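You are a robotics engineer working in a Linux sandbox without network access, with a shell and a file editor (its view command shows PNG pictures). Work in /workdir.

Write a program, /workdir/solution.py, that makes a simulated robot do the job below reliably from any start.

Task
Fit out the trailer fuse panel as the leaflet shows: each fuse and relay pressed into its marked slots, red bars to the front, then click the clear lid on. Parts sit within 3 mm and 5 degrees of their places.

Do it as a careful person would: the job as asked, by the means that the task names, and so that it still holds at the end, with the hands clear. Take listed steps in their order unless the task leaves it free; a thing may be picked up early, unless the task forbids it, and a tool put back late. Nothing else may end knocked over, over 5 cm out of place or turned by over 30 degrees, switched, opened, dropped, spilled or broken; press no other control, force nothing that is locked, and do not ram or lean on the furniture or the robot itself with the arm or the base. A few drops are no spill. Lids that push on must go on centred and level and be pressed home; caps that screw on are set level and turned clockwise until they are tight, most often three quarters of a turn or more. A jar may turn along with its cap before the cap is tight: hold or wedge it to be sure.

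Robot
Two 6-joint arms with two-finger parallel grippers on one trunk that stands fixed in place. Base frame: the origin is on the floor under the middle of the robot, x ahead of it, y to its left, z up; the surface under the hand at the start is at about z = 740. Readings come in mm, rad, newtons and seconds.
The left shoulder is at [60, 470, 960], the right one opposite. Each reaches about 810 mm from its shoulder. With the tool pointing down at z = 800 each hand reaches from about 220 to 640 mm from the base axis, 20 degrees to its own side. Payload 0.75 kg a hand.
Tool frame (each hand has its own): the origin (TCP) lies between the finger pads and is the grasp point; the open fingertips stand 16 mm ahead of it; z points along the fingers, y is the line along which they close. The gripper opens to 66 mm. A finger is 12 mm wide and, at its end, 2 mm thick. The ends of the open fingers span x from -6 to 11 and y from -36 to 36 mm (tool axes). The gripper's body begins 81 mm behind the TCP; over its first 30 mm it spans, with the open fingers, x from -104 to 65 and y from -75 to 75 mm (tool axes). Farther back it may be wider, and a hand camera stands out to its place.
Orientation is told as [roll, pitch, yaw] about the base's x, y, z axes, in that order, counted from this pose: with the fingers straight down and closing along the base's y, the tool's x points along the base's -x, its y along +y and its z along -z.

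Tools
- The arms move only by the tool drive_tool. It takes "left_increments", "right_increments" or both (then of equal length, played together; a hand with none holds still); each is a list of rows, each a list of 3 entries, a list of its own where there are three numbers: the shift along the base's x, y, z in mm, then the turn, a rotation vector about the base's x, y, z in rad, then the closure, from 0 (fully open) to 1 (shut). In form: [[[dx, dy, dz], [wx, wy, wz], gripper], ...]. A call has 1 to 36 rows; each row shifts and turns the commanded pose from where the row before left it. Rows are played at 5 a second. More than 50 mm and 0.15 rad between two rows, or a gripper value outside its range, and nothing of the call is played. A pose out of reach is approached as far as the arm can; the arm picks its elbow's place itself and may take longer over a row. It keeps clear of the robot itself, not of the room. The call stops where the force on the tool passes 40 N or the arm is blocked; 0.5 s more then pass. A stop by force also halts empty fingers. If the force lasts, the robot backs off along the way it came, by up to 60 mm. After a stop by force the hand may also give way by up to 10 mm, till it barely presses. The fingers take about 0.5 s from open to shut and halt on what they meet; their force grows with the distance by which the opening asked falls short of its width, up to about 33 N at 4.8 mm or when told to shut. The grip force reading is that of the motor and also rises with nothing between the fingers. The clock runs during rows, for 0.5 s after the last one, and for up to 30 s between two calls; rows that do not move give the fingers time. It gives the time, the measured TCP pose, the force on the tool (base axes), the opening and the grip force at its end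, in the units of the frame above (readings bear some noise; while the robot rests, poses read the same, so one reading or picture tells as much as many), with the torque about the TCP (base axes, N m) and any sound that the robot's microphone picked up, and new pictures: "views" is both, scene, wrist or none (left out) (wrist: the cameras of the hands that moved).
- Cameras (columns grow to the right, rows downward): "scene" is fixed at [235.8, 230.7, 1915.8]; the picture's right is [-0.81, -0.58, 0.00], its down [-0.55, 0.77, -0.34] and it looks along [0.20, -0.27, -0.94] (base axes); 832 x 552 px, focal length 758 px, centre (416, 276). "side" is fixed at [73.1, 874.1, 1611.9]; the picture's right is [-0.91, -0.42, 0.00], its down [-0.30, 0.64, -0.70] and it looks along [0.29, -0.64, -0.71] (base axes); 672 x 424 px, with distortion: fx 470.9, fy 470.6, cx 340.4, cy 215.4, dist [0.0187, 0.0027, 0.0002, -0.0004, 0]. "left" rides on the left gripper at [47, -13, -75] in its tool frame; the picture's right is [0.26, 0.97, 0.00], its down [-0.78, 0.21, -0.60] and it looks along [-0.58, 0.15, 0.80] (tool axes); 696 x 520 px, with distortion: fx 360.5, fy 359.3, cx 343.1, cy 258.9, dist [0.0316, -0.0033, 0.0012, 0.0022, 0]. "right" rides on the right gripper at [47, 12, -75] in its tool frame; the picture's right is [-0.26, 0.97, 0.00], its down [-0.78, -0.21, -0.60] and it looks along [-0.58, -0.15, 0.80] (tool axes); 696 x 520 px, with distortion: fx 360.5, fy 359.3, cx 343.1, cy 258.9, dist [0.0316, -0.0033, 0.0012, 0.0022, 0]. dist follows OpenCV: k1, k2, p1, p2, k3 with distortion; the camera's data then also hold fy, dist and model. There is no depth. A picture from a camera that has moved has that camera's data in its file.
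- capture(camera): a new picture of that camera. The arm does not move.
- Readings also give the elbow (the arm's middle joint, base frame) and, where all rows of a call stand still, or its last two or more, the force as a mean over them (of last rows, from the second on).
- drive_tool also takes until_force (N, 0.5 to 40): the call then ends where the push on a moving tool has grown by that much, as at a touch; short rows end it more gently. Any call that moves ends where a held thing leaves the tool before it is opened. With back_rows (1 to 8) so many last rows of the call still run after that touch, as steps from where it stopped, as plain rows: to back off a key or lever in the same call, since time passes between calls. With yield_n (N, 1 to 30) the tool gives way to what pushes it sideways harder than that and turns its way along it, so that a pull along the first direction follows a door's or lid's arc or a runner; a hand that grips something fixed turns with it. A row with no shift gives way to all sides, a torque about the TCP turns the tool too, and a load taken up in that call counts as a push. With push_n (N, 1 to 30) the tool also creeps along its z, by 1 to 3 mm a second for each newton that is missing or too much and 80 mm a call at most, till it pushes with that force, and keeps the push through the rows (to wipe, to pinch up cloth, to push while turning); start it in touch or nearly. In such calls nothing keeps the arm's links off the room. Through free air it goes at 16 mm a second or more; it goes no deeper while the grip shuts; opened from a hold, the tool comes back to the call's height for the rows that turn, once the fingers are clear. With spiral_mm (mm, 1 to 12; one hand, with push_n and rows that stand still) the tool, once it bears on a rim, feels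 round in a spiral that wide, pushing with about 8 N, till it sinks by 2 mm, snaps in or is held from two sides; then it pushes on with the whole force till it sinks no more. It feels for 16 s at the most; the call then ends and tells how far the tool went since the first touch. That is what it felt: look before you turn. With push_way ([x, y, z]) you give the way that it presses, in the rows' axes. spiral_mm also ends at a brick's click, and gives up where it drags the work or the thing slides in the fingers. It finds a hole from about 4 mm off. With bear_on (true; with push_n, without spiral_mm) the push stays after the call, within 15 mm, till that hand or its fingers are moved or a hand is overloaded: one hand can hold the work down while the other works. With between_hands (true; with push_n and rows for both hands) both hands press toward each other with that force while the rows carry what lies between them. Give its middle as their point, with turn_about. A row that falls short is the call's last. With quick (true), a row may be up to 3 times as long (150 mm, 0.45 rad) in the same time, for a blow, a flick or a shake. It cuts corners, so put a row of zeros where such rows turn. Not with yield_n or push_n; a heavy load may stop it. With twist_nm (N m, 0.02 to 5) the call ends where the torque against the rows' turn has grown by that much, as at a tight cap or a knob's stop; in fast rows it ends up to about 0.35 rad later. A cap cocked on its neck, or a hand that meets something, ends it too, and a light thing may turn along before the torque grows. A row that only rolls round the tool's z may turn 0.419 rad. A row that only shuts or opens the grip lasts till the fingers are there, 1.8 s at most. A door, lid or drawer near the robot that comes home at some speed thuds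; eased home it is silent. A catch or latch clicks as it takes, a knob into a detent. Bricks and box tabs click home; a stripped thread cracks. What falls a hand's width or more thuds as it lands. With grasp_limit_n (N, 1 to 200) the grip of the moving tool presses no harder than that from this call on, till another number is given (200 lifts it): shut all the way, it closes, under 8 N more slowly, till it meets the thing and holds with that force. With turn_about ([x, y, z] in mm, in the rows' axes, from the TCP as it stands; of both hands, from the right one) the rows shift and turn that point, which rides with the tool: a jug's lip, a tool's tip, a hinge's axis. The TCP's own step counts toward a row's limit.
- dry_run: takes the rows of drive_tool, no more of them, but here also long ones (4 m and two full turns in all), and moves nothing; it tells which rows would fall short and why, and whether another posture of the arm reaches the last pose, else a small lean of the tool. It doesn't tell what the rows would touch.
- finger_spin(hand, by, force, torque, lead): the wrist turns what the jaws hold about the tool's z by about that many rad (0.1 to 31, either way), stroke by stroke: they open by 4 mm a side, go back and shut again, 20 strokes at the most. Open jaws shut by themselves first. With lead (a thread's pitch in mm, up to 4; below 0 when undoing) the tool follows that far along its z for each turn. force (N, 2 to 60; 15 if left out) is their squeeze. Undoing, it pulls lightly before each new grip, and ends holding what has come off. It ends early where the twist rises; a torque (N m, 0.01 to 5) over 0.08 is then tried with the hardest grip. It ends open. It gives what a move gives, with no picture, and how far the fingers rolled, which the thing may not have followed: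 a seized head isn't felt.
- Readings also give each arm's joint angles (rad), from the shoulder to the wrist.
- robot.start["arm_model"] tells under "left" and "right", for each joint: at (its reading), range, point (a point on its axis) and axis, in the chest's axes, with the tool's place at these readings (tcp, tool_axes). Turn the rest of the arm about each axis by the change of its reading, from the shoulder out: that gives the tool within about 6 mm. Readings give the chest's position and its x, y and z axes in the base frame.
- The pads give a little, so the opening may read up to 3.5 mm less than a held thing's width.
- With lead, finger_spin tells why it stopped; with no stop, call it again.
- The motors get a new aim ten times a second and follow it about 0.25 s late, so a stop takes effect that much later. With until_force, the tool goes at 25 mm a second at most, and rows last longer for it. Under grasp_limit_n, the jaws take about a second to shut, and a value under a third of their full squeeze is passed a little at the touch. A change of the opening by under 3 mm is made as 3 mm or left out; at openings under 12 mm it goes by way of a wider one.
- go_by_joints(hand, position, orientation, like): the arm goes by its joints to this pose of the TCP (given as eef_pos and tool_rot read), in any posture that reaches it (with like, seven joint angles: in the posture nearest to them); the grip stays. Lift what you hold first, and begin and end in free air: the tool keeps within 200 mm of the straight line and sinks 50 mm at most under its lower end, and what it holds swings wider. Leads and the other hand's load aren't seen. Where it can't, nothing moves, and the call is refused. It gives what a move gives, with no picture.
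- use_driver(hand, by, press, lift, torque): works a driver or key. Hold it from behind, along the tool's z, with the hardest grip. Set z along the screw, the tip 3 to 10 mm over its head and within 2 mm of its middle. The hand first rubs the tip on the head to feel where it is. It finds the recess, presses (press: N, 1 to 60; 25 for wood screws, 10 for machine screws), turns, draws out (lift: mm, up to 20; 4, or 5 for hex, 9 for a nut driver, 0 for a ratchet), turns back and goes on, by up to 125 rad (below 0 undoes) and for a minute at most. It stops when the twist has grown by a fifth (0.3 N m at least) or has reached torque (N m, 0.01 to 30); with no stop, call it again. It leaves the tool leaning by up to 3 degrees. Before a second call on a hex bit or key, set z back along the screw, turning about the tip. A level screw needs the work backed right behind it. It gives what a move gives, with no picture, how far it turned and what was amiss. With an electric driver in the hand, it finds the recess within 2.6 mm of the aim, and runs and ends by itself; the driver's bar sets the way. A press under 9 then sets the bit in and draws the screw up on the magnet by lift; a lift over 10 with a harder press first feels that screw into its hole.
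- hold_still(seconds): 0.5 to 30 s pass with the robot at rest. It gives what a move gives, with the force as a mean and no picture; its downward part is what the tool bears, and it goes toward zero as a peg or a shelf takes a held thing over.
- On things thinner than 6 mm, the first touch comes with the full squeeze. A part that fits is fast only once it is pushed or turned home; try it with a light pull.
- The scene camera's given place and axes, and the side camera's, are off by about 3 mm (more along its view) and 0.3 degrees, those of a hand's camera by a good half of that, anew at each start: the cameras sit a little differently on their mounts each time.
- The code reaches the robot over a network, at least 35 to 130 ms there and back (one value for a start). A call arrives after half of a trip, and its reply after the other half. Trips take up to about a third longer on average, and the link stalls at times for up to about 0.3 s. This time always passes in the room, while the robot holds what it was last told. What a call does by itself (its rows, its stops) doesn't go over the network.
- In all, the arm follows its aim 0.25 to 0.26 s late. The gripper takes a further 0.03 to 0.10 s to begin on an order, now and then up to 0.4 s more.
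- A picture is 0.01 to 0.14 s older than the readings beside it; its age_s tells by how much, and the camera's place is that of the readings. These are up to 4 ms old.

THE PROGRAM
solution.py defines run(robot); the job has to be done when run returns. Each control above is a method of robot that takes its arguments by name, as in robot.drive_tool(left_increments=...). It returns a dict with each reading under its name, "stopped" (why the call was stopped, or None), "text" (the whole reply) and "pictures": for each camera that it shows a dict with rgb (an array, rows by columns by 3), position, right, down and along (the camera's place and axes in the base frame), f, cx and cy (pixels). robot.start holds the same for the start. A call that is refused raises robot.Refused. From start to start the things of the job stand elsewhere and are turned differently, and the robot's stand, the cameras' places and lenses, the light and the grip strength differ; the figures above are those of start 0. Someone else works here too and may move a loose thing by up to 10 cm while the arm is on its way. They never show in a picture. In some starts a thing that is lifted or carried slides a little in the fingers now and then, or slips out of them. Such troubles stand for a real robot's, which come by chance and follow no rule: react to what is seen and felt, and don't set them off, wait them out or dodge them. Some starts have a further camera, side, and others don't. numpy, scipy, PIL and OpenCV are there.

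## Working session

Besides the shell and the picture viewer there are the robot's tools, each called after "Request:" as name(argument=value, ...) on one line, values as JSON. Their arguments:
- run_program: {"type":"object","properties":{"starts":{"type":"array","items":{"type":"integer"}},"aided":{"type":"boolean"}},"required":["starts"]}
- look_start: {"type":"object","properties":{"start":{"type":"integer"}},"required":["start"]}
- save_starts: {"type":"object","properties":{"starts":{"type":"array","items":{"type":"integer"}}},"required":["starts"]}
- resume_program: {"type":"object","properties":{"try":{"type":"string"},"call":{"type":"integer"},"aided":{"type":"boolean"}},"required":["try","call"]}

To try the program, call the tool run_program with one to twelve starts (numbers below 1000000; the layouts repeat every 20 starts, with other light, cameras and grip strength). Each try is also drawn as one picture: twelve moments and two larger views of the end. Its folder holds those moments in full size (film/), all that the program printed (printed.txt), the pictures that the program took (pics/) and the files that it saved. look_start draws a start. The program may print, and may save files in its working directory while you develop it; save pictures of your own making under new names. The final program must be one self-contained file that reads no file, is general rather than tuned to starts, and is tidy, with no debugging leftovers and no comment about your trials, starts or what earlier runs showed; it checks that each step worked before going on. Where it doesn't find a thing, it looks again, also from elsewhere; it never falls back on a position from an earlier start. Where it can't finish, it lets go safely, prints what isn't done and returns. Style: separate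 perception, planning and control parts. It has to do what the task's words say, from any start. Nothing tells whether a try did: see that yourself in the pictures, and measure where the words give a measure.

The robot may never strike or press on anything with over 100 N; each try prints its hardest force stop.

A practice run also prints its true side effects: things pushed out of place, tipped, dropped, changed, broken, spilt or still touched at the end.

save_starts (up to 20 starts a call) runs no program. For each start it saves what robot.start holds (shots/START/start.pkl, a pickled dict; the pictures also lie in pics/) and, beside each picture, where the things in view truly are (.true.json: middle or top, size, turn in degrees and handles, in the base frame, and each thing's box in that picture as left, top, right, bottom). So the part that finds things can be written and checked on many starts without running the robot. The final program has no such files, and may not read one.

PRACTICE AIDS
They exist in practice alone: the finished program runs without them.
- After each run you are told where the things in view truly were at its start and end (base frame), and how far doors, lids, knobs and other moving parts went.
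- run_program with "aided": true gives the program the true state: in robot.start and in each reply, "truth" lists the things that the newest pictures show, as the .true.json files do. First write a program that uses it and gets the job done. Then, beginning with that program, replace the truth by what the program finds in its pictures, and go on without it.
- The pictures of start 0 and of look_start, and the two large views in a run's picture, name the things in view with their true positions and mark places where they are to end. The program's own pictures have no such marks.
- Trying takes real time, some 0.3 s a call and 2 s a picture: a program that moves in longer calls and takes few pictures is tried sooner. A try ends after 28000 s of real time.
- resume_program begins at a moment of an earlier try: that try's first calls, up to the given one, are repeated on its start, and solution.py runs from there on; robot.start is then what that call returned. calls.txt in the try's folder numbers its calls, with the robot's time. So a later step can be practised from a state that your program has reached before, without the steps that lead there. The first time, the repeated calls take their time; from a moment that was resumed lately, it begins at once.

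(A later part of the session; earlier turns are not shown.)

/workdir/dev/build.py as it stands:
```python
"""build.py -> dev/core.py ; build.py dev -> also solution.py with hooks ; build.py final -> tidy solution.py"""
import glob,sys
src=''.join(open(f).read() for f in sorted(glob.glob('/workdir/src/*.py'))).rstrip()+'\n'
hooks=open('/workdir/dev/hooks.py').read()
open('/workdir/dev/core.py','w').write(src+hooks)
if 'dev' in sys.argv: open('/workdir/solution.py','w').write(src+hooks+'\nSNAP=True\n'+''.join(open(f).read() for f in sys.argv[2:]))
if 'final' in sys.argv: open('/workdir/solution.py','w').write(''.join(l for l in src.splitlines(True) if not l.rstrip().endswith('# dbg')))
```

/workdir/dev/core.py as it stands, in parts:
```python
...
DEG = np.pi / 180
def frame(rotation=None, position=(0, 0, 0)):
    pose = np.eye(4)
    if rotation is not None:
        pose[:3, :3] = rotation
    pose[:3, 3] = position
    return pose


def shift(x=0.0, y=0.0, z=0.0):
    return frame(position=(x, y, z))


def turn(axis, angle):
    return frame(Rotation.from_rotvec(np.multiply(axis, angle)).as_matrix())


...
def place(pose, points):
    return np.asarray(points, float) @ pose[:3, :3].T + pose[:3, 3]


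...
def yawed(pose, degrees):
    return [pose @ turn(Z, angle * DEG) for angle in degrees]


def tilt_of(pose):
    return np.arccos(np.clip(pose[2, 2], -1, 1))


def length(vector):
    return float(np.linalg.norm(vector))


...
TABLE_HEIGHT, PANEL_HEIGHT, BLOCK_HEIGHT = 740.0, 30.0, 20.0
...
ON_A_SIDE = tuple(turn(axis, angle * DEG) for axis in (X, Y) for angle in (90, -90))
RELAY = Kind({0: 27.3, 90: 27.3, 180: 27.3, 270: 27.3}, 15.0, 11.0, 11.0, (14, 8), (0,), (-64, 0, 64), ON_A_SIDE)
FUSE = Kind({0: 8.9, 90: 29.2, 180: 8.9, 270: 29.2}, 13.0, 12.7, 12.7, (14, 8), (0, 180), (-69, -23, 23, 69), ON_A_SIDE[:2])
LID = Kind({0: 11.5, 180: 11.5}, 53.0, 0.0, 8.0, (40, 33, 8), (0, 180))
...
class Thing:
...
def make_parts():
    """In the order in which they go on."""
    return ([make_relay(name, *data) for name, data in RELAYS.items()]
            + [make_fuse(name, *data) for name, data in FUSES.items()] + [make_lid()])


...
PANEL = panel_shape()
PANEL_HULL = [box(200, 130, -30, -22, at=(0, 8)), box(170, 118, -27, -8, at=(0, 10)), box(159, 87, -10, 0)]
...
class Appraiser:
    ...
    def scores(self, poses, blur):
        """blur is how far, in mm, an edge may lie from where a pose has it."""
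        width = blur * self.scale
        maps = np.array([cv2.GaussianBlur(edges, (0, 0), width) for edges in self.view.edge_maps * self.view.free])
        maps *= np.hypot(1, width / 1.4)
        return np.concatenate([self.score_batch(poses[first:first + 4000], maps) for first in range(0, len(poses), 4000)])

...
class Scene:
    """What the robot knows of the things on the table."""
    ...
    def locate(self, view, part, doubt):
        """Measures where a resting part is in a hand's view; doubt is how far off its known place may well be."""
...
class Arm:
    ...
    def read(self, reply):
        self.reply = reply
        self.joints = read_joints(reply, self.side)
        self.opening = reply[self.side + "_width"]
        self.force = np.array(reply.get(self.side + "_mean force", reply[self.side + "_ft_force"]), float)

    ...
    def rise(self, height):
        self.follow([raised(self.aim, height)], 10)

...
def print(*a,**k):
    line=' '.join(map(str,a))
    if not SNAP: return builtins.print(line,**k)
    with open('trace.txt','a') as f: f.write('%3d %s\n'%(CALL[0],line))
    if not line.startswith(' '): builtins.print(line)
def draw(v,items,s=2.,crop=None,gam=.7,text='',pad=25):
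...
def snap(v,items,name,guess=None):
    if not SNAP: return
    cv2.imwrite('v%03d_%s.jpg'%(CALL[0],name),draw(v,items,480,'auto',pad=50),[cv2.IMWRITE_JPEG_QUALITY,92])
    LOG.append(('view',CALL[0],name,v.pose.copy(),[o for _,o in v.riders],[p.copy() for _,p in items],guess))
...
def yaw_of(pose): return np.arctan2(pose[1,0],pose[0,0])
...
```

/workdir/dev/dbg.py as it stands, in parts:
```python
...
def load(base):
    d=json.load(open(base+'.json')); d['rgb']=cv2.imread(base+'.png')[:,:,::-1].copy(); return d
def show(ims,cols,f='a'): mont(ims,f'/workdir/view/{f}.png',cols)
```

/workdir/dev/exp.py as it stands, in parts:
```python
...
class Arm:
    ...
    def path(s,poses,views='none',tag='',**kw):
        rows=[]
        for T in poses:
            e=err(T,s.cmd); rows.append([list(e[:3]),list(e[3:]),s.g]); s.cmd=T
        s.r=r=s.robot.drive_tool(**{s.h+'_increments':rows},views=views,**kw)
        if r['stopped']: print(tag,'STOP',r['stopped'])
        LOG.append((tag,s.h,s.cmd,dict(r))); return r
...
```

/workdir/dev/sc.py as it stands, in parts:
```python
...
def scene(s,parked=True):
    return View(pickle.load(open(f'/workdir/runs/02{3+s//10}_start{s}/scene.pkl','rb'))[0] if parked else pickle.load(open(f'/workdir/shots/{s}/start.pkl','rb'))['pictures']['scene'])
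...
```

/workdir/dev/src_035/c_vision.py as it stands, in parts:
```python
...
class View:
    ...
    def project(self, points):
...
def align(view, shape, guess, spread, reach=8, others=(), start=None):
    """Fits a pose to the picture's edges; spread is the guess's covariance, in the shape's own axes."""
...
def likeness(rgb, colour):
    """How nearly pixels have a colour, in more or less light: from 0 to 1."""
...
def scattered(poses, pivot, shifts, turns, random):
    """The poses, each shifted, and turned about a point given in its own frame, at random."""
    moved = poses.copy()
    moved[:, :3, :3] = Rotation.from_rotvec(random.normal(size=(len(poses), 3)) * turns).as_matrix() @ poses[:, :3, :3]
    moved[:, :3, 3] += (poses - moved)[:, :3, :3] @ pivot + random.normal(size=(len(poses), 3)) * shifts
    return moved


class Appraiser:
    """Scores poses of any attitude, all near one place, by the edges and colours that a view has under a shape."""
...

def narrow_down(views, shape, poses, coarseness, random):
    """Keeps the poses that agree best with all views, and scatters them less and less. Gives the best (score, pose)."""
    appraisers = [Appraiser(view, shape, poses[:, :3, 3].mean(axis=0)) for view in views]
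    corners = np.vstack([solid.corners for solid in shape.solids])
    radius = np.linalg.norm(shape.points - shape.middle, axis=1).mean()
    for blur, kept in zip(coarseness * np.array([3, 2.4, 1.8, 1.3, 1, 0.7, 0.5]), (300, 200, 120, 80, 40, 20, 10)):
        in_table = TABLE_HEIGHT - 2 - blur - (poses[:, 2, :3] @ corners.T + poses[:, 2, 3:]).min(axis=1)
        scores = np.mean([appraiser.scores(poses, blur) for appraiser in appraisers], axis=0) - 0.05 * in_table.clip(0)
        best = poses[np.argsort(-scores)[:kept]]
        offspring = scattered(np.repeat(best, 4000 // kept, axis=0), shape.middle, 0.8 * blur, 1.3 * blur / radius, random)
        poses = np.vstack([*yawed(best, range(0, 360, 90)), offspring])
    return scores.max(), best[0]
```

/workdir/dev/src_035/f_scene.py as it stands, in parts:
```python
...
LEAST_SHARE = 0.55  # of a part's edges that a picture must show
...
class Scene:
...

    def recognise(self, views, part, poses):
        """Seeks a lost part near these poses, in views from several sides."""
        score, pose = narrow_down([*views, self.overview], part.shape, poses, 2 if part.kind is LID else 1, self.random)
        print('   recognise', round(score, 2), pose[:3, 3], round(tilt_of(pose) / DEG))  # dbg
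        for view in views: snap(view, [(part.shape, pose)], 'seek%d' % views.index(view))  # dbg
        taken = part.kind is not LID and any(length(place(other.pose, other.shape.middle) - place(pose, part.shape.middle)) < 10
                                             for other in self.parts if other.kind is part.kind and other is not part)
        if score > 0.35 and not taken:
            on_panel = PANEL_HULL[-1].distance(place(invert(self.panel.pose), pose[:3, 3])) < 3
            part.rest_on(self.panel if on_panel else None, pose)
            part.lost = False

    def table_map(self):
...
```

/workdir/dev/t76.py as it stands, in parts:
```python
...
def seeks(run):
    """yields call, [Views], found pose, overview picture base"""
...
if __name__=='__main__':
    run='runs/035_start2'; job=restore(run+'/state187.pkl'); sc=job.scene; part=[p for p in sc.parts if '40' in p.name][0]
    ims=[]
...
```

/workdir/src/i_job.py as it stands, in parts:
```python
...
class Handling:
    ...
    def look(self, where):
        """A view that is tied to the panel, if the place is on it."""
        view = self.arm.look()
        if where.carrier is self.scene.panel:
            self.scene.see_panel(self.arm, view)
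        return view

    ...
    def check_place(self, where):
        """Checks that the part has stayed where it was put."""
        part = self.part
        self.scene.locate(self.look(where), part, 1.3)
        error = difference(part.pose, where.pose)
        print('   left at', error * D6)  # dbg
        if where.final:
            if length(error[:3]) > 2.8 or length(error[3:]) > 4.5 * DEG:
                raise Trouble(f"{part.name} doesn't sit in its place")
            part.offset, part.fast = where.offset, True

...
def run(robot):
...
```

View /workdir/view/a.png

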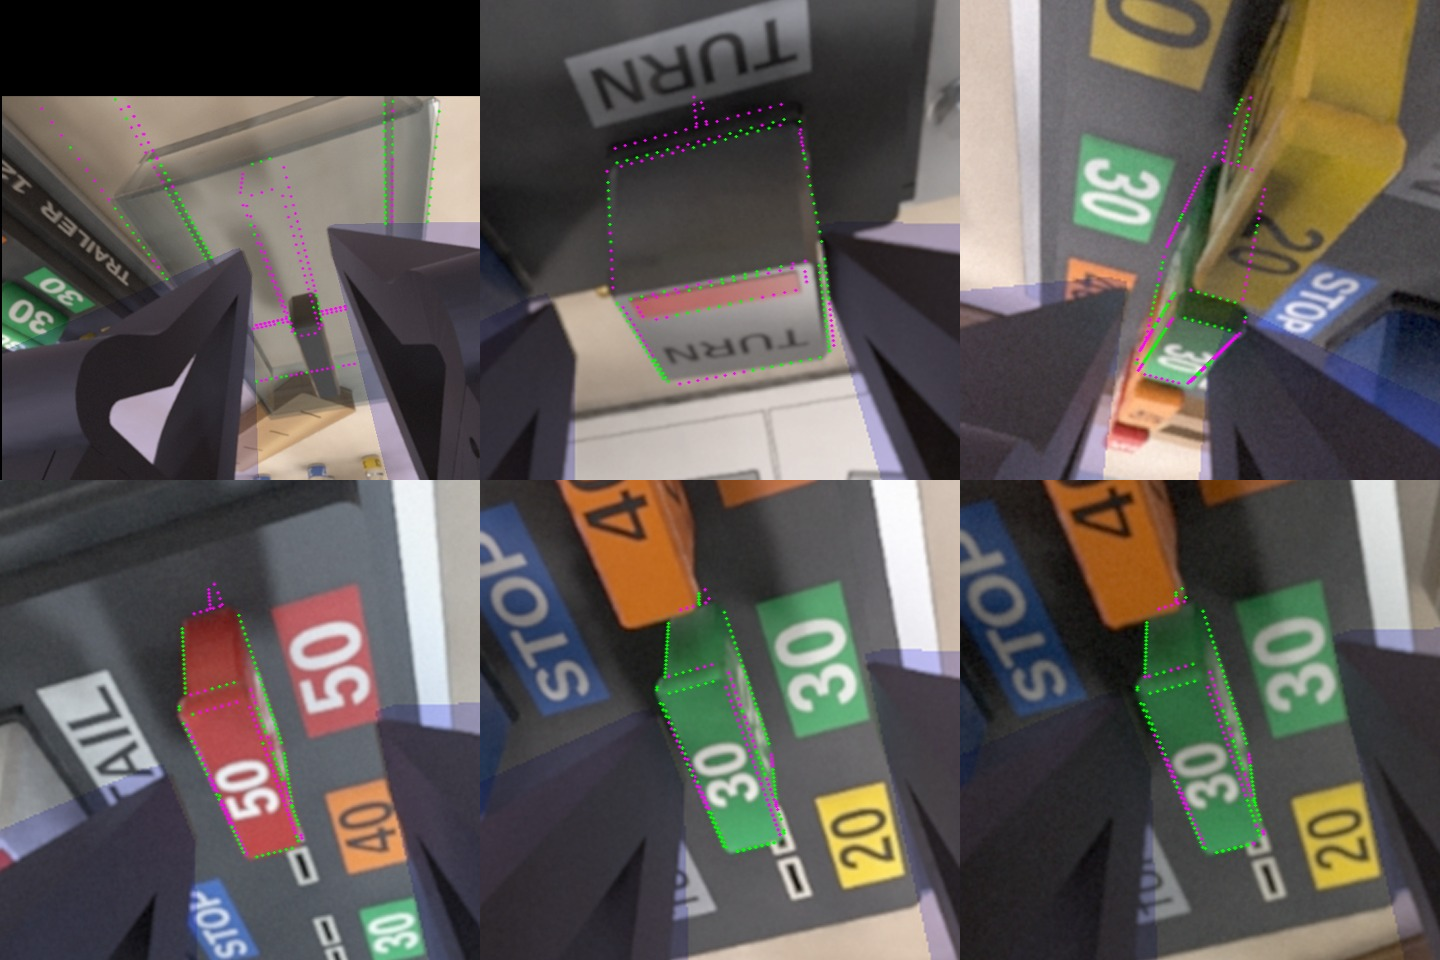

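```bash
cd /workdir; python3 - <<'E'
p='src/c_vision.py'; s=open(p).read()
s=s.replace('''def narrow_down(views, shape, poses, coarseness, random):
    """Keeps the poses that agree best with all views, and scatters them less and less. Gives the best (score, pose)."""
    appraisers = [Appraiser(view, shape, poses[:, :3, 3].mean(axis=0)) for view in views]
''','''def narrow_down(appraisers, poses, coarseness, freedom, random):
    """Keeps the poses that agree best with all views, and scatters them less and less. Gives the best (score, pose).

    freedom tells how freely they may turn about each of the base's axes.
    """
    shape = appraisers[0].shape
''')
s=s.replace('''        offspring = scattered(np.repeat(best, 4000 // kept, axis=0), shape.middle, 0.8 * blur, 1.3 * blur / radius, random)
''','''        turns = np.multiply(freedom, 1.3 * blur / radius)
        offspring = scattered(np.repeat(best, 4000 // kept, axis=0), shape.middle, 0.8 * blur, turns, random)
''')
open(p,'w').write(s)
p='src/i_job.py'; s=open(p).read()
s=s.replace('''        self.scene.locate(self.look(where), part, 1.3)
''','''        try:
            self.scene.locate(self.look(where), part, 1.3)
        except Trouble:
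            self.arm.rise(35)
            self.scene.locate(self.look(where), part, 1.3)
''')
open(p,'w').write(s)
E
python3 dev/build.py; cat > dev/t78.py <<'E'
from t76 import *
from multiprocessing import Pool
MID={RELAY:7.5,FUSE:4.5}
def one(run):
    out=[]; L=pickle.load(open(f'{run}/log.pkl','rb'))
    last=None;rep=0
    for c,V,pose in seeks(run):
        T=[t for e in L if e[0]=='drive_tool' and c-9<=e[1]<=c for t in e[3].get('truth') or [] if t['name'] in('maxi fuse','plug-in relay')]
        if not T: continue
        t=min(T,key=lambda t:length(t['centre']-place(pose,(0,0,6))))
        if length(t['centre']-place(pose,(0,0,6)))>25: continue
        key=tuple(np.round(np.array(t['centre'])/4)); rep=rep+1 if key==last else 0; last=key
        if rep>(3 if run.endswith('t2') else 0): continue
        kind=FUSE if 'fuse' in t['name'] else RELAY
        px=[v.project(np.array(t['centre'])+(0,0,3)) for v in V]
        part=max([p for p in make_parts() if p.kind is kind],key=lambda p:sum(likeness(v.rgb[max(int(q[1])-14,0):int(q[1])+15,max(int(q[0])-14,0):int(q[0])+15],p.colour).mean() for v,q in zip(V,px)))
        rng=np.random.default_rng(c); res=[]
        t0=time.time()
        P=rng.choice([turn(Z,y*DEG)@att@shift(z=-12) for y in range(0,360,5) for att in (np.eye(4),turn(X,np.pi),*ON_A_SIDE)],24000)
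        P[:,:3,3]+=np.linspace(*[np.r_[place(pose,(0,0,12))[:2],h] for h in(742,795)],24000)
        A=[Appraiser(v,part.shape,P[:,:3,3].mean(0)) for v in V]
        for fr in ((.1,.1,1),(1,1,1)):
            s,p=narrow_down(A,scattered(P,part.shape.middle,5,.2*np.array(fr),rng),1,fr,rng)
            M=[align(v,part.shape,p,[1.2]*3+[.04]*3,5) for v in V]
            res.append((s,np.mean([m.share for m in M]),length(place(p,(0,0,MID[kind]))-t['centre']),tilt_of(p)/DEG))
        print(run[9:],c,part.name[4:],t.get('tilt'),' | '.join('%.2f %.2f e%.0f t%.0f'%r for r in res),round(time.time()-t0),flush=True)
if __name__=='__main__':
    with Pool(2) as p: p.map(one,sorted(glob.glob('runs/035_*')),1)
E
OMP_NUM_THREADS=1 OPENBLAS_NUM_THREADS=1 timeout 570 python3 dev/t78.py > dev/t78.out 2>&1; sort dev/t78.out
```

```text
start1 139 TURN relay 90 0.66 0.85 e5 t90 | 0.65 0.84 e6 t89 11
start1 317 20 A fuse 88 0.71 0.80 e5 t88 | 0.70 0.80 e5 t89 9
start1 50 TAIL relay 2 0.86 0.83 e6 t3 | 0.85 0.82 e7 t3 12
start2 167 40 A fuse 87 0.55 0.54 e8 t2 | 0.59 0.50 e4 t26 10
start2 182 40 A fuse 87 0.55 0.56 e9 t7 | 0.65 0.49 e3 t23 10
start2 197 40 A fuse 87 0.58 0.55 e8 t2 | 0.68 0.50 e4 t25 9
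start2 212 40 A fuse 87 0.50 0.48 e9 t4 | 0.60 0.52 e3 t25 10
start2 239 30 A fuse 84 0.39 0.57 e7 t89 | 0.46 0.72 e5 t82 9
start2 254 40 A fuse 87 0.59 0.55 e9 t6 | 0.67 0.49 e3 t25 10
start2 269 40 A fuse 87 0.52 0.50 e9 t5 | 0.61 0.51 e4 t23 10
start2 294 20 A fuse 88 0.84 0.90 e5 t90 | 0.83 0.89 e5 t91 9
start2 309 20 A fuse 88 0.92 0.84 e5 t91 | 0.91 0.84 e5 t92 9
start2 316 40 A fuse 87 0.50 0.48 e9 t4 | 0.59 0.53 e4 t25 9
start2 331 20 A fuse 88 0.91 0.85 e5 t91 | 0.90 0.88 e4 t91 9
start2 338 40 A fuse 87 0.54 0.56 e9 t4 | 0.62 0.55 e4 t22 9
start2 353 20 A fuse 88 0.88 0.88 e5 t92 | 0.88 0.87 e5 t93 9
start2 360 40 A fuse 87 0.50 0.51 e9 t5 | 0.59 0.51 e3 t25 9
start3 151 STOP relay 90 0.74 0.86 e1 t92 | 0.73 0.87 e1 t91 11
start3 171 STOP relay 90 0.73 0.84 e1 t92 | 0.72 0.85 e1 t91 11
start3 227 TURN relay 0 0.80 0.90 e2 t3 | 0.80 0.89 e2 t2 11
start3 253 TURN relay 90 0.76 0.85 e2 t92 | 0.76 0.85 e2 t93 11
start3 363 40 A fuse 88 0.91 0.91 e2 t88 | 0.91 0.91 e2 t90 9
start3 463 40 A fuse 87 0.77 0.90 e2 t89 | 0.76 0.89 e2 t86 9
start3 82 TURN relay 180 0.52 0.90 e3 t178 | 0.51 0.90 e3 t179 11
start4 200 30 A fuse 88 0.66 0.85 e2 t92 | 0.66 0.83 e3 t84 10
start4 217 30 A fuse 88 0.72 0.86 e2 t90 | 0.72 0.59 e2 t76 9
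start4 356 30 A fuse 0 0.61 0.70 e4 t0 | 0.51 0.54 e10 t16 9
start5 101 TURN relay 90 0.69 0.87 e3 t90 | 0.68 0.86 e3 t90 10
start5 109 TAIL relay 90 0.67 0.82 e4 t90 | 0.67 0.82 e3 t90 10
start5 143 TAIL relay 91 0.71 0.89 e4 t89 | 0.70 0.89 e4 t88 10
start5 235 STOP relay 93 0.53 0.67 e3 t93 | 0.55 0.68 e4 t91 10
start5 48 TAIL relay 90 0.70 0.92 e4 t89 | 0.70 0.92 e4 t89 10
start5 76 STOP relay 93 0.57 0.82 e3 t91 | 0.57 0.82 e2 t91 10
start6 108 TURN relay 90 0.66 0.86 e8 t91 | 0.65 0.86 e8 t90 11
start6 238 40 A fuse 35 0.49 0.40 e8 t7 | 0.79 0.88 e5 t33 9
start7 232 STOP relay 0 0.77 0.81 e1 t4 | 0.77 0.81 e1 t4 11
start7 288 TURN relay 180 0.39 0.87 e3 t179 | 0.39 0.87 e3 t179 10
start7 454 30 A fuse 88 0.86 0.91 e2 t91 | 0.86 0.90 e2 t89 9
start7 577 30 A fuse 88 0.83 0.90 e1 t85 | 0.81 0.90 e1 t83 9
start7 594 30 A fuse 87 0.58 0.85 e2 t86 | 0.56 0.53 e16 t23 9
start7 77 STOP relay 90 0.48 0.84 e1 t90 | 0.48 0.84 e1 t90 11
start8 301 30 A fuse 88 0.88 0.89 e4 t90 | 0.87 0.89 e4 t93 9
start8 366 30 A fuse 88 0.83 0.92 e4 t90 | 0.83 0.92 e3 t89 9
start8 47 TAIL relay 101 0.64 0.86 e3 t96 | 0.69 0.85 e3 t101 11
```

```bash
cd /workdir; cat > dev/t79.py <<'E'
from t76 import *
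run='runs/035_start2'; part=[p for p in make_parts() if '40' in p.name][0]
ims=[]
for c,V,pose in seeks(run):
    if c in(197,338):
        rng=np.random.default_rng(1)
        P=np.array([shift(*place(pose,(0,0,6))[:2],754)@turn(Z,y*DEG)@a@shift(z=-4.45) for y in range(0,360,3) for a in ON_A_SIDE[2:]]*20)
        A=[Appraiser(v,part.shape,P[0,:3,3]) for v in V]
        P=scattered(P,part.shape.middle,3,(.02,.02,.1),rng)
        for blur in (2,1.5,1,.7,.5):
            S=np.mean([a.scores(P,blur) for a in A],0); B=P[np.argsort(-S)[:100]]
            P=np.vstack([B,scattered(np.repeat(B,40,0),part.shape.middle,.8*blur,np.array((.01,.01,.1))*blur,rng)])
        p=B[0]
        print(c,p[:3,3],tilt_of(p)/DEG,np.round([a.scores(np.array([p,pose]),.5) for a in A],2).tolist())
        ims+=[draw(v,[(part.shape,q)],300,'auto',pad=50) for q in (p,pose) for v in V]
show(ims,6)
E
python3 dev/t79.py
```

```text
197 [ 330.7 -103.5  755.3] 90.79674531601161 [[0.52, 0.65], [0.46, 0.81], [0.71, 0.53]]
338 [ 330.6 -103.2  755.3] 88.51149520189655 [[0.53, 0.72], [0.34, 0.55], [0.69, 0.55]]
```

View /workdir/view/a.png

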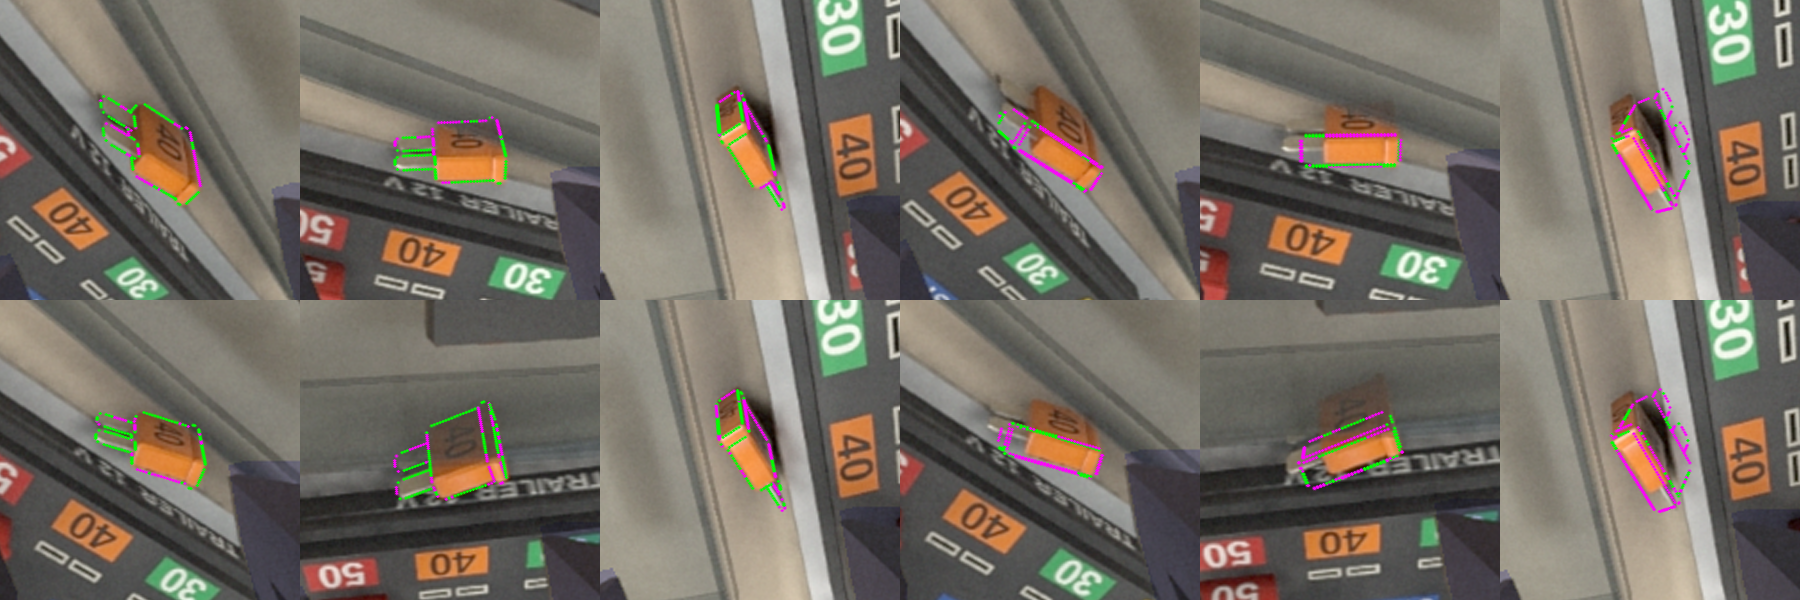

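```bash
cd /workdir; python3 - <<'E'
p='src/c_vision.py'; s=open(p).read()
i=s.index('def narrow_down(')
s=s[:i]+'''def narrow_down(appraisers, poses, coarseness, up, random):
    """Keeps the poses that agree best with all views, and scatters them less and less. Gives the best (score, pose).

    up is the direction in the shape's frame that is to stay upward, or zeros for any attitude.
    """
    shape = appraisers[0].shape
    corners = np.vstack([solid.corners for solid in shape.solids])
    radius = np.linalg.norm(shape.points - shape.middle, axis=1).mean()
    for blur, kept in zip(coarseness * np.array([3, 2.4, 1.8, 1.3, 1, 0.7, 0.5]), (300, 200, 120, 80, 40, 20, 10)):
        poses = poses[poses[:, 2, :3] @ up >= 0.99 * length(up)]
        in_table = TABLE_HEIGHT - 2 - blur - (poses[:, 2, :3] @ corners.T + poses[:, 2, 3:]).min(axis=1)
        scores = np.mean([appraiser.scores(poses, blur) for appraiser in appraisers], axis=0) - 0.05 * in_table.clip(0)
        best = poses[np.argsort(-scores)[:kept]]
        offspring = scattered(np.repeat(best, 4000 // kept, axis=0), shape.middle, 0.8 * blur, 1.3 * blur / radius, random)
        poses = np.vstack([*yawed(best, range(0, 360, 90)), offspring])
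    return scores.max(), best[0]


'''
open(p,'w').write(s)
s=open('dev/t78.py').read()
s=s.replace("for fr in ((.1,.1,1),(1,1,1)):","P=scattered(P,part.shape.middle,5,rng.choice([.03,.03,.3],(24000,1)),rng)\n        for up in (0*Z,X,-X,Y,-Y,Z,-Z):")
s=s.replace("narrow_down(A,scattered(P,part.shape.middle,5,.2*np.array(fr),rng),1,fr,rng)","narrow_down(A,P,1,up,rng)")
s=s.replace("res.append((s,","res.append((int(np.argmax(np.r_[p[2,:3],-p[2,:3]])),s,")
s=s.replace("' | '.join('%.2f %.2f e%.0f t%.0f'%r for r in res)","' | '.join('u%d %.2f %.2f e%.0f t%.0f'%r for r in sorted(res,key=lambda r:-r[1]-2*r[2])[:4])")
open('dev/t78.py','w').write(s)
E
python3 dev/build.py; OMP_NUM_THREADS=1 OPENBLAS_NUM_THREADS=1 timeout 578 python3 dev/t78.py > dev/t78.out 2>&1; sort dev/t78.out
```

```text
start1 139 TURN relay 90 u4 0.65 0.85 e5 t90 | u4 0.65 0.84 e6 t90 | u0 0.57 0.76 e5 t91 | u3 0.58 0.74 e6 t89 15
start1 317 20 A fuse 88 u4 0.69 0.81 e5 t87 | u4 0.71 0.81 e6 t88 | u1 0.68 0.80 e5 t92 | u2 0.50 0.53 e17 t6 12
start1 50 TAIL relay 2 u2 0.86 0.83 e7 t4 | u2 0.85 0.83 e6 t2 | u4 0.56 0.57 e8 t92 | u0 0.58 0.54 e8 t95 16
start2 167 40 A fuse 87 u3 0.51 0.80 e6 t90 | u0 0.49 0.70 e7 t95 | u2 0.55 0.56 e9 t8 | u2 0.60 0.50 e10 t26 13
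start2 182 40 A fuse 87 u0 0.49 0.88 e6 t92 | u3 0.51 0.86 e6 t88 | u2 0.64 0.51 e3 t24 | u2 0.54 0.52 e9 t7 13
start2 197 40 A fuse 87 u0 0.53 0.74 e7 t96 | u3 0.54 0.74 e7 t96 | u2 0.57 0.57 e8 t2 | u2 0.67 0.52 e3 t25 13
start2 212 40 A fuse 87 u3 0.44 0.82 e6 t89 | u0 0.43 0.82 e7 t91 | u2 0.59 0.53 e4 t24 | u2 0.49 0.48 e9 t7 12
start2 239 30 A fuse 84 u3 0.46 0.71 e6 t83 | u0 0.39 0.60 e8 t87 | u3 0.39 0.59 e7 t88 | u2 0.37 0.51 e5 t7 13
start2 254 40 A fuse 87 u3 0.56 0.82 e6 t89 | u0 0.54 0.83 e7 t93 | u2 0.68 0.51 e3 t24 | u2 0.57 0.54 e9 t5 13
start2 269 40 A fuse 87 u3 0.47 0.82 e6 t89 | u0 0.46 0.82 e6 t88 | u2 0.60 0.53 e4 t24 | u2 0.52 0.50 e9 t7 13
start2 294 20 A fuse 88 u1 0.84 0.89 e5 t89 | u1 0.84 0.88 e5 t89 | u4 0.82 0.86 e5 t90 | u5 0.40 0.42 e20 t173 12
start2 309 20 A fuse 88 u1 0.91 0.84 e5 t94 | u1 0.91 0.84 e5 t93 | u4 0.89 0.84 e5 t92 | u5 0.38 0.43 e17 t173 13
start2 316 40 A fuse 87 u3 0.47 0.83 e6 t89 | u0 0.44 0.82 e7 t91 | u2 0.58 0.52 e4 t25 | u2 0.49 0.53 e10 t7 13
start2 331 20 A fuse 88 u4 0.90 0.86 e5 t90 | u1 0.91 0.84 e4 t92 | u1 0.91 0.84 e5 t93 | u5 0.39 0.43 e18 t172 13
start2 338 40 A fuse 87 u0 0.52 0.83 e6 t88 | u3 0.52 0.83 e6 t87 | u2 0.62 0.54 e4 t22 | u2 0.54 0.53 e9 t6 13
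start2 353 20 A fuse 88 u1 0.87 0.89 e5 t90 | u1 0.88 0.88 e5 t91 | u4 0.87 0.87 e5 t94 | u2 0.34 0.45 e13 t4 13
start2 360 40 A fuse 87 u3 0.47 0.81 e6 t87 | u0 0.46 0.81 e5 t88 | u2 0.59 0.50 e3 t25 | u2 0.48 0.51 e9 t5 13
start3 151 STOP relay 90 u3 0.73 0.87 e1 t91 | u3 0.74 0.86 e0 t91 | u1 0.70 0.78 e1 t91 | u4 0.68 0.77 e0 t90 15
start3 171 STOP relay 90 u3 0.72 0.86 e1 t91 | u3 0.71 0.84 e1 t91 | u1 0.68 0.79 e0 t91 | u0 0.65 0.80 e1 t91 16
start3 227 TURN relay 0 u2 0.80 0.90 e2 t2 | u2 0.80 0.89 e3 t3 | u1 0.45 0.49 e8 t86 | u5 0.32 0.52 e12 t175 16
start3 253 TURN relay 90 u1 0.76 0.85 e2 t91 | u1 0.75 0.85 e3 t93 | u0 0.71 0.79 e3 t90 | u3 0.70 0.77 e3 t92 16
start3 363 40 A fuse 88 u1 0.90 0.91 e2 t89 | u1 0.91 0.91 e3 t88 | u4 0.89 0.91 e3 t90 | u3 0.43 0.56 e12 t98 12
start3 463 40 A fuse 87 u0 0.76 0.90 e2 t88 | u0 0.76 0.90 e2 t88 | u3 0.74 0.90 e2 t89 | u2 0.62 0.54 e4 t7 14
start3 82 TURN relay 180 u5 0.52 0.90 e2 t178 | u5 0.51 0.90 e2 t180 | u2 0.39 0.43 e12 t1 | u0 0.28 0.47 e6 t89 15
start4 200 30 A fuse 88 u1 0.66 0.84 e3 t91 | u4 0.66 0.82 e2 t84 | u4 0.66 0.82 e3 t85 | u3 0.39 0.51 e10 t95 12
start4 217 30 A fuse 88 u4 0.72 0.86 e2 t88 | u1 0.71 0.86 e2 t90 | u4 0.73 0.57 e2 t75 | u3 0.40 0.55 e10 t97 12
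start4 356 30 A fuse 0 u2 0.57 0.59 e5 t11 | u2 0.43 0.54 e14 t6 | u5 0.27 0.44 e12 t172 | u3 0.31 0.38 e7 t95 13
start5 101 TURN relay 90 u4 0.70 0.87 e3 t90 | u4 0.68 0.87 e3 t89 | u1 0.60 0.73 e3 t89 | u3 0.59 0.74 e3 t90 16
start5 109 TAIL relay 90 u4 0.67 0.90 e3 t90 | u0 0.67 0.85 e4 t88 | u1 0.67 0.82 e3 t91 | u3 0.63 0.84 e3 t91 17
start5 143 TAIL relay 91 u4 0.71 0.89 e4 t88 | u4 0.71 0.88 e4 t89 | u0 0.70 0.81 e4 t90 | u3 0.66 0.81 e3 t91 16
start5 235 STOP relay 93 u3 0.52 0.76 e3 t92 | u3 0.54 0.68 e5 t98 | u1 0.53 0.67 e3 t95 | u0 0.52 0.66 e3 t96 16
start5 48 TAIL relay 90 u4 0.70 0.92 e4 t89 | u4 0.70 0.91 e4 t89 | u3 0.68 0.82 e4 t91 | u1 0.64 0.79 e4 t89 16
start5 76 STOP relay 93 u3 0.57 0.82 e3 t91 | u3 0.58 0.82 e2 t93 | u0 0.54 0.73 e2 t92 | u1 0.56 0.72 e2 t96 16
start6 108 TURN relay 90 u3 0.65 0.86 e8 t90 | u3 0.65 0.86 e8 t92 | u1 0.63 0.80 e8 t90 | u0 0.58 0.79 e8 t90 16
start6 238 40 A fuse 35 u2 0.79 0.88 e6 t33 | u3 0.43 0.52 e5 t84 | u0 0.43 0.46 e7 t82 | u2 0.48 0.39 e8 t6 14
start7 232 STOP relay 0 u2 0.76 0.82 e1 t3 | u2 0.76 0.81 e2 t5 | u0 0.41 0.50 e10 t96 | u5 0.35 0.50 e11 t176 17
start7 288 TURN relay 180 u5 0.38 0.88 e3 t179 | u5 0.38 0.88 e3 t179 | u2 0.33 0.53 e10 t5 | u4 0.23 0.46 e6 t93 16
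start7 454 30 A fuse 88 u1 0.87 0.90 e2 t90 | u1 0.87 0.91 e2 t89 | u4 0.84 0.90 e2 t88 | u5 0.44 0.51 e23 t172 14
start7 577 30 A fuse 88 u1 0.82 0.90 e1 t85 | u4 0.81 0.90 e1 t86 | u1 0.82 0.90 e1 t85 | u3 0.41 0.48 e14 t87 13
start7 594 30 A fuse 87 u3 0.57 0.85 e2 t88 | u0 0.57 0.85 e2 t85 | u0 0.57 0.85 e2 t88 | u2 0.53 0.56 e4 t5 13
start7 77 STOP relay 90 u0 0.48 0.84 e1 t91 | u0 0.47 0.83 e1 t89 | u3 0.47 0.78 e2 t89 | u1 0.45 0.74 e2 t90 16
start8 301 30 A fuse 88 u1 0.88 0.89 e4 t92 | u1 0.87 0.88 e4 t92 | u4 0.84 0.89 e4 t93 | u0 0.52 0.59 e13 t92 13
start8 366 30 A fuse 88 u1 0.83 0.92 e3 t90 | u1 0.83 0.91 e3 t89 | u4 0.78 0.91 e3 t91 | u3 0.46 0.56 e9 t91 13
start8 47 TAIL relay 101 u3 0.69 0.85 e3 t101 | u3 0.65 0.86 e3 t98 | u0 0.63 0.79 e3 t98 | u1 0.58 0.81 e3 t98 16
```

```bash
cd /workdir; python3 - <<'E'
p='src/f_scene.py'; s=open(p).read()
old=s[s.index("    def recognise(self"):s.index("        for view in views: snap(")]
new='''    def recognise(self, views, part, poses):
        """Seeks a lost part near these poses, in views from several sides: flat on each of its faces, or leaning anyhow."""
        appraisers = [Appraiser(view, part.shape, poses[:, :3, 3].mean(axis=0)) for view in (*views, self.overview)]
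        coarseness, ups = (2, (Z,)) if part.kind is LID else (1, (X, -X, Y, -Y, Z, -Z))
        choices = []
        for up in (*ups, np.zeros(3)):
            score, pose = narrow_down(appraisers, poses, coarseness, up, self.random)
            spread = np.repeat([1.2 * coarseness, 0.04], 3)
            choices.append((score, np.mean([align(view, part.shape, pose, spread, 5).share for view in views]), pose))
        score, share, pose = max(choices, key=lambda choice: choice[0] + 2 * choice[1])
        print('   recognise', round(score, 2), round(share, 2), pose[:3, 3], round(tilt_of(pose) / DEG))  # dbg
'''
s=s.replace(old,new).replace("if score > 0.35 and not taken:","if score > 0.35 and share > LEAST_SHARE and not taken:")
open(p,'w').write(s)
E
python3 dev/build.py; grep -l "recognise" runs/*/trace.txt | while read f; do grep -H -B3 recognise $f | grep -i "lid" | head -2; done | cut -c1-150
cat > dev/t80.py <<'E'
from t76 import *
for c,V,pose in seeks('runs/035_start7'):
    if c==77: print(np.argmax(np.r_[pose[2,:3],-pose[2,:3]]))
E
python3 dev/t80.py; grep -H "recognise" runs/03[2-5]*/trace.txt | awk '$3<0.5' | cut -c1-110
```

```text
runs/035_start4/trace.txt-317    lid merit 1.0168829466321787
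runs/035_start4/trace.txt-325    lid merit 0.8192670332827592
runs/035_start7/trace.txt-672    lid merit 1.1121496545710587
runs/035_start7/trace.txt-691    lid merit 1.0826515062101956
3
runs/033_start46/trace.txt:201    recognise 0.47 [491.5 422.5 753.4] 86
runs/035_start2/trace.txt:239    recognise 0.42 [322.9  22.  755.8] 84
runs/035_start4/trace.txt:324    recognise 0.39 [442.2  24.5 737.6] 0
runs/035_start4/trace.txt:332    recognise 0.33 [450.6  24.1 779.3] 8
runs/035_start4/trace.txt:340    recognise 0.33 [448.9  23.4 766.2] 4
runs/035_start4/trace.txt:348    recognise 0.33 [438.2  24.8 742.5] 5
runs/035_start4/trace.txt:356    recognise 0.32 [445.4  20.1 765. ] 7
runs/035_start4/trace.txt:364    recognise 0.32 [446.6  21.7 770.7] 0
runs/035_start4/trace.txt:372    recognise 0.33 [438.2  16.8 741.1] 5
runs/035_start4/trace.txt:380    recognise 0.32 [446.4  21.8 762.1] 6
runs/035_start4/trace.txt:388    recognise 0.36 [513.4   4.8 748.3] 8
runs/035_start7/trace.txt:288    recognise 0.36 [394.7   4.2 796.9] 178
```

```bash
cd /workdir; cat > dev/t81.py <<'E'
from t76 import *
for run in sorted(glob.glob('runs/03[0-5]_*')):
    if not os.path.exists(run+'/log.pkl'): continue
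    T=open(run+'/trace.txt').read()
    if 'the lid has moved' not in T and 'lid is not' not in T: continue
    L=pickle.load(open(run+'/log.pkl','rb'))
    cs={e[1] for e in L if e[0]=='view' and e[2].startswith('seek')}
    first=min(int(l.split()[0]) for l in T.split('\n') if 'Trying' in l and 'lid' in l)
    if not [c for c in cs if c>first]: continue
    n=0
    for c,V,pose in seeks(run):
        if c<=first or n>2: continue
        n+=1
        sc=Scene.__new__(Scene); sc.random=np.random.default_rng(0); sc.parts=make_parts(); lid=sc.parts[-1]; sc.overview=V[0]
        sc.panel=Thing('p',PANEL,PANEL_HULL,None,shift(0,0,0))
        tr=[t for e in L if e[0]=='drive_tool' and c-9<=e[1]<=c for t in e[3].get('truth') or [] if 'lid' in t['name']]
        P=scattered(np.repeat([shift(8,-8,758-pose[2,3])@frame(turn(Z,yaw_of(pose))[:3,:3],pose[:3,3])],24000,0),lid.shape.middle,(22,22,12),(.15,.15,.2),sc.random)
        print(run,c,'was',pose[:3,3],round(tilt_of(pose)/DEG),'truth',tr and (tr[-1]['centre'],tr[-1].get('tilt')))
        t0=time.time(); sc.recognise(V,lid,P); print(time.time()-t0)
E
timeout 500 python3 dev/t81.py
```

```text
runs/035_start4 332 was [450.6  24.1 779.3] 8 truth ([206.0, 7.0, 745.0], 87)
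   recognise 0.34 0.49 [452.1  23.9 777.1] 10
21.930732250213623
runs/035_start4 340 was [448.9  23.4 766.2] 4 truth ([206.0, 7.0, 745.0], 87)
   recognise 0.32 0.47 [447.6  48.  759.6] 8
21.54718804359436
runs/035_start4 348 was [438.2  24.8 742.5] 5 truth ([206.0, 7.0, 745.0], 87)
   recognise 0.31 0.41 [437.9  27.2 748.5] 5
22.514296293258667
runs/035_start7 698 was [350.2 -29.7 762.5] 26 truth ([336.0, -31.0, 788.0], 26)
   recognise 0.5 0.58 [349.8 -30.9 760.9] 26
21.423168182373047
runs/035_start7 714 was [349.8 -29.8 762.4] 26 truth ([336.0, -31.0, 788.0], 26)
   recognise 0.49 0.68 [349.5 -29.9 762.7] 25
22.24207043647766
```

```bash
cd /workdir; cat dev/t75.py; for s in 1 2 5 8; do ls runs/035_start$s/state* | tr '\n' ' '; grep -h "Trying\|Stopped" runs/035_start$s/trace.txt | tail -4; done
```

```text
from rv import *
run='runs/033_start46'
job=restore(f'{run}/state225.pkl'); sc=job.scene
L=pickle.load(open(run+'/log.pkl','rb')); S={}
for e in L:
    if e[0] in('drive_tool','capture') and 209<e[1]<226:
        for t in e[3].get('truth') or []:
            if 'socket' in t['name'] and 'banded' in t['name']: S[tuple(np.round(np.array(t['centre'][:2])/20))]=t
print([(t['centre'],t['size'][0]) for t in S.values()])
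pts=np.vstack([[np.array(t['centre'])+(t['size'][0]/2*np.cos(a),t['size'][0]/2*np.sin(a),h*t['size'][2]/2) for a in np.arange(12)*.524 for h in(-1,0,.5,1)] for t in S.values()])
part=[p for p in sc.parts if '40' in p.name][0]; part.failed_grasps=[]
P=Planner(sc,part); places=P.seats+P.stopovers; R=[]
for g in P.grasps:
    c=P.cost(g,P.here)
    if c==np.inf: continue
    tool=part.pose@g.tool; o,w=P.best_place(g,places)
    bodies=[(s,tool) for s in HAND_BODIES[g.side]]+[(FINGER,tool@p) for p in finger_poses(g.width+8)]
    gap=min(s.distance(place(invert(p),pts)).min() for s,p in bodies)
    R.append((g.cost+c+o,g.side,tool[:3,2].round(2).tolist(),round(g.cost,1),round(c,1),round(P.risk(g,tool),1),round(o,1),w and w.final,round(gap,1)))
R.sort(key=lambda r:r[0])
for r in R[:14]: print(r)
print('best gaps'); [print(r) for r in sorted(R,key=lambda r:-r[-1])[:5]]
runs/035_start1/state038.pkl runs/035_start1/state127.pkl runs/035_start1/state305.pkl runs/035_start1/state317.pkl runs/035_start1/state325.pkl runs/035_start1/state333.pkl runs/035_start1/state341.pkl runs/035_start1/state349.pkl runs/035_start1/state357.pkl runs/035_start1/state365.pkl runs/035_start1/state373.pkl runs/035_start1/state381.pkl runs/035_start1/state389.pkl runs/035_start1/state397.pkl 373 Trying again, since no hand can bring the 20 A fuse to its place.
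381 Trying again, since no hand can bring the 20 A fuse to its place.
389 Trying again, since no hand can bring the 20 A fuse to its place.
397 Stopped, since no hand can bring the 20 A fuse to its place.
runs/035_start2/state155.pkl runs/035_start2/state172.pkl runs/035_start2/state187.pkl runs/035_start2/state202.pkl runs/035_start2/state227.pkl runs/035_start2/state244.pkl runs/035_start2/state259.pkl runs/035_start2/state282.pkl runs/035_start2/state299.pkl runs/035_start2/state321.pkl runs/035_start2/state343.pkl runs/035_start2/state365.pkl 299 Trying again, since the 40 A fuse is not where it was.
321 Trying again, since the 40 A fuse is not where it was.
343 Trying again, since the 40 A fuse is not where it was.
365 Stopped, since the 40 A fuse is not where it was.
runs/035_start5/state036.pkl runs/035_start5/state064.pkl runs/035_start5/state089.pkl runs/035_start5/state101.pkl runs/035_start5/state116.pkl runs/035_start5/state133.pkl runs/035_start5/state227.pkl runs/035_start5/state241.pkl runs/035_start5/state251.pkl runs/035_start5/state259.pkl runs/035_start5/state267.pkl runs/035_start5/state275.pkl runs/035_start5/state283.pkl runs/035_start5/state291.pkl runs/035_start5/state299.pkl runs/035_start5/state307.pkl runs/035_start5/state315.pkl runs/035_start5/state323.pkl 299 Trying again, since no hand can bring the STOP relay to its place.
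307 Trying again, since no hand can bring the STOP relay to its place.
315 Trying again, since no hand can bring the STOP relay to its place.
323 Stopped, since no hand can bring the STOP relay to its place.
runs/035_start8/state035.pkl runs/035_start8/state146.pkl runs/035_start8/state224.pkl runs/035_start8/state289.pkl runs/035_start8/state328.pkl runs/035_start8/state358.pkl runs/035_start8/state366.pkl runs/035_start8/state374.pkl runs/035_start8/state382.pkl runs/035_start8/state390.pkl runs/035_start8/state398.pkl runs/035_start8/state406.pkl runs/035_start8/state414.pkl runs/035_start8/state422.pkl runs/035_start8/state430.pkl runs/035_start8/state438.pkl runs/035_start8/state446.pkl 422 Trying again, since no hand can bring the 30 A fuse to its place.
430 Trying again, since no hand can bring the 30 A fuse to its place.
438 Trying again, since no hand can bring the 30 A fuse to its place.
446 Stopped, since no hand can bring the 30 A fuse to its place.
```

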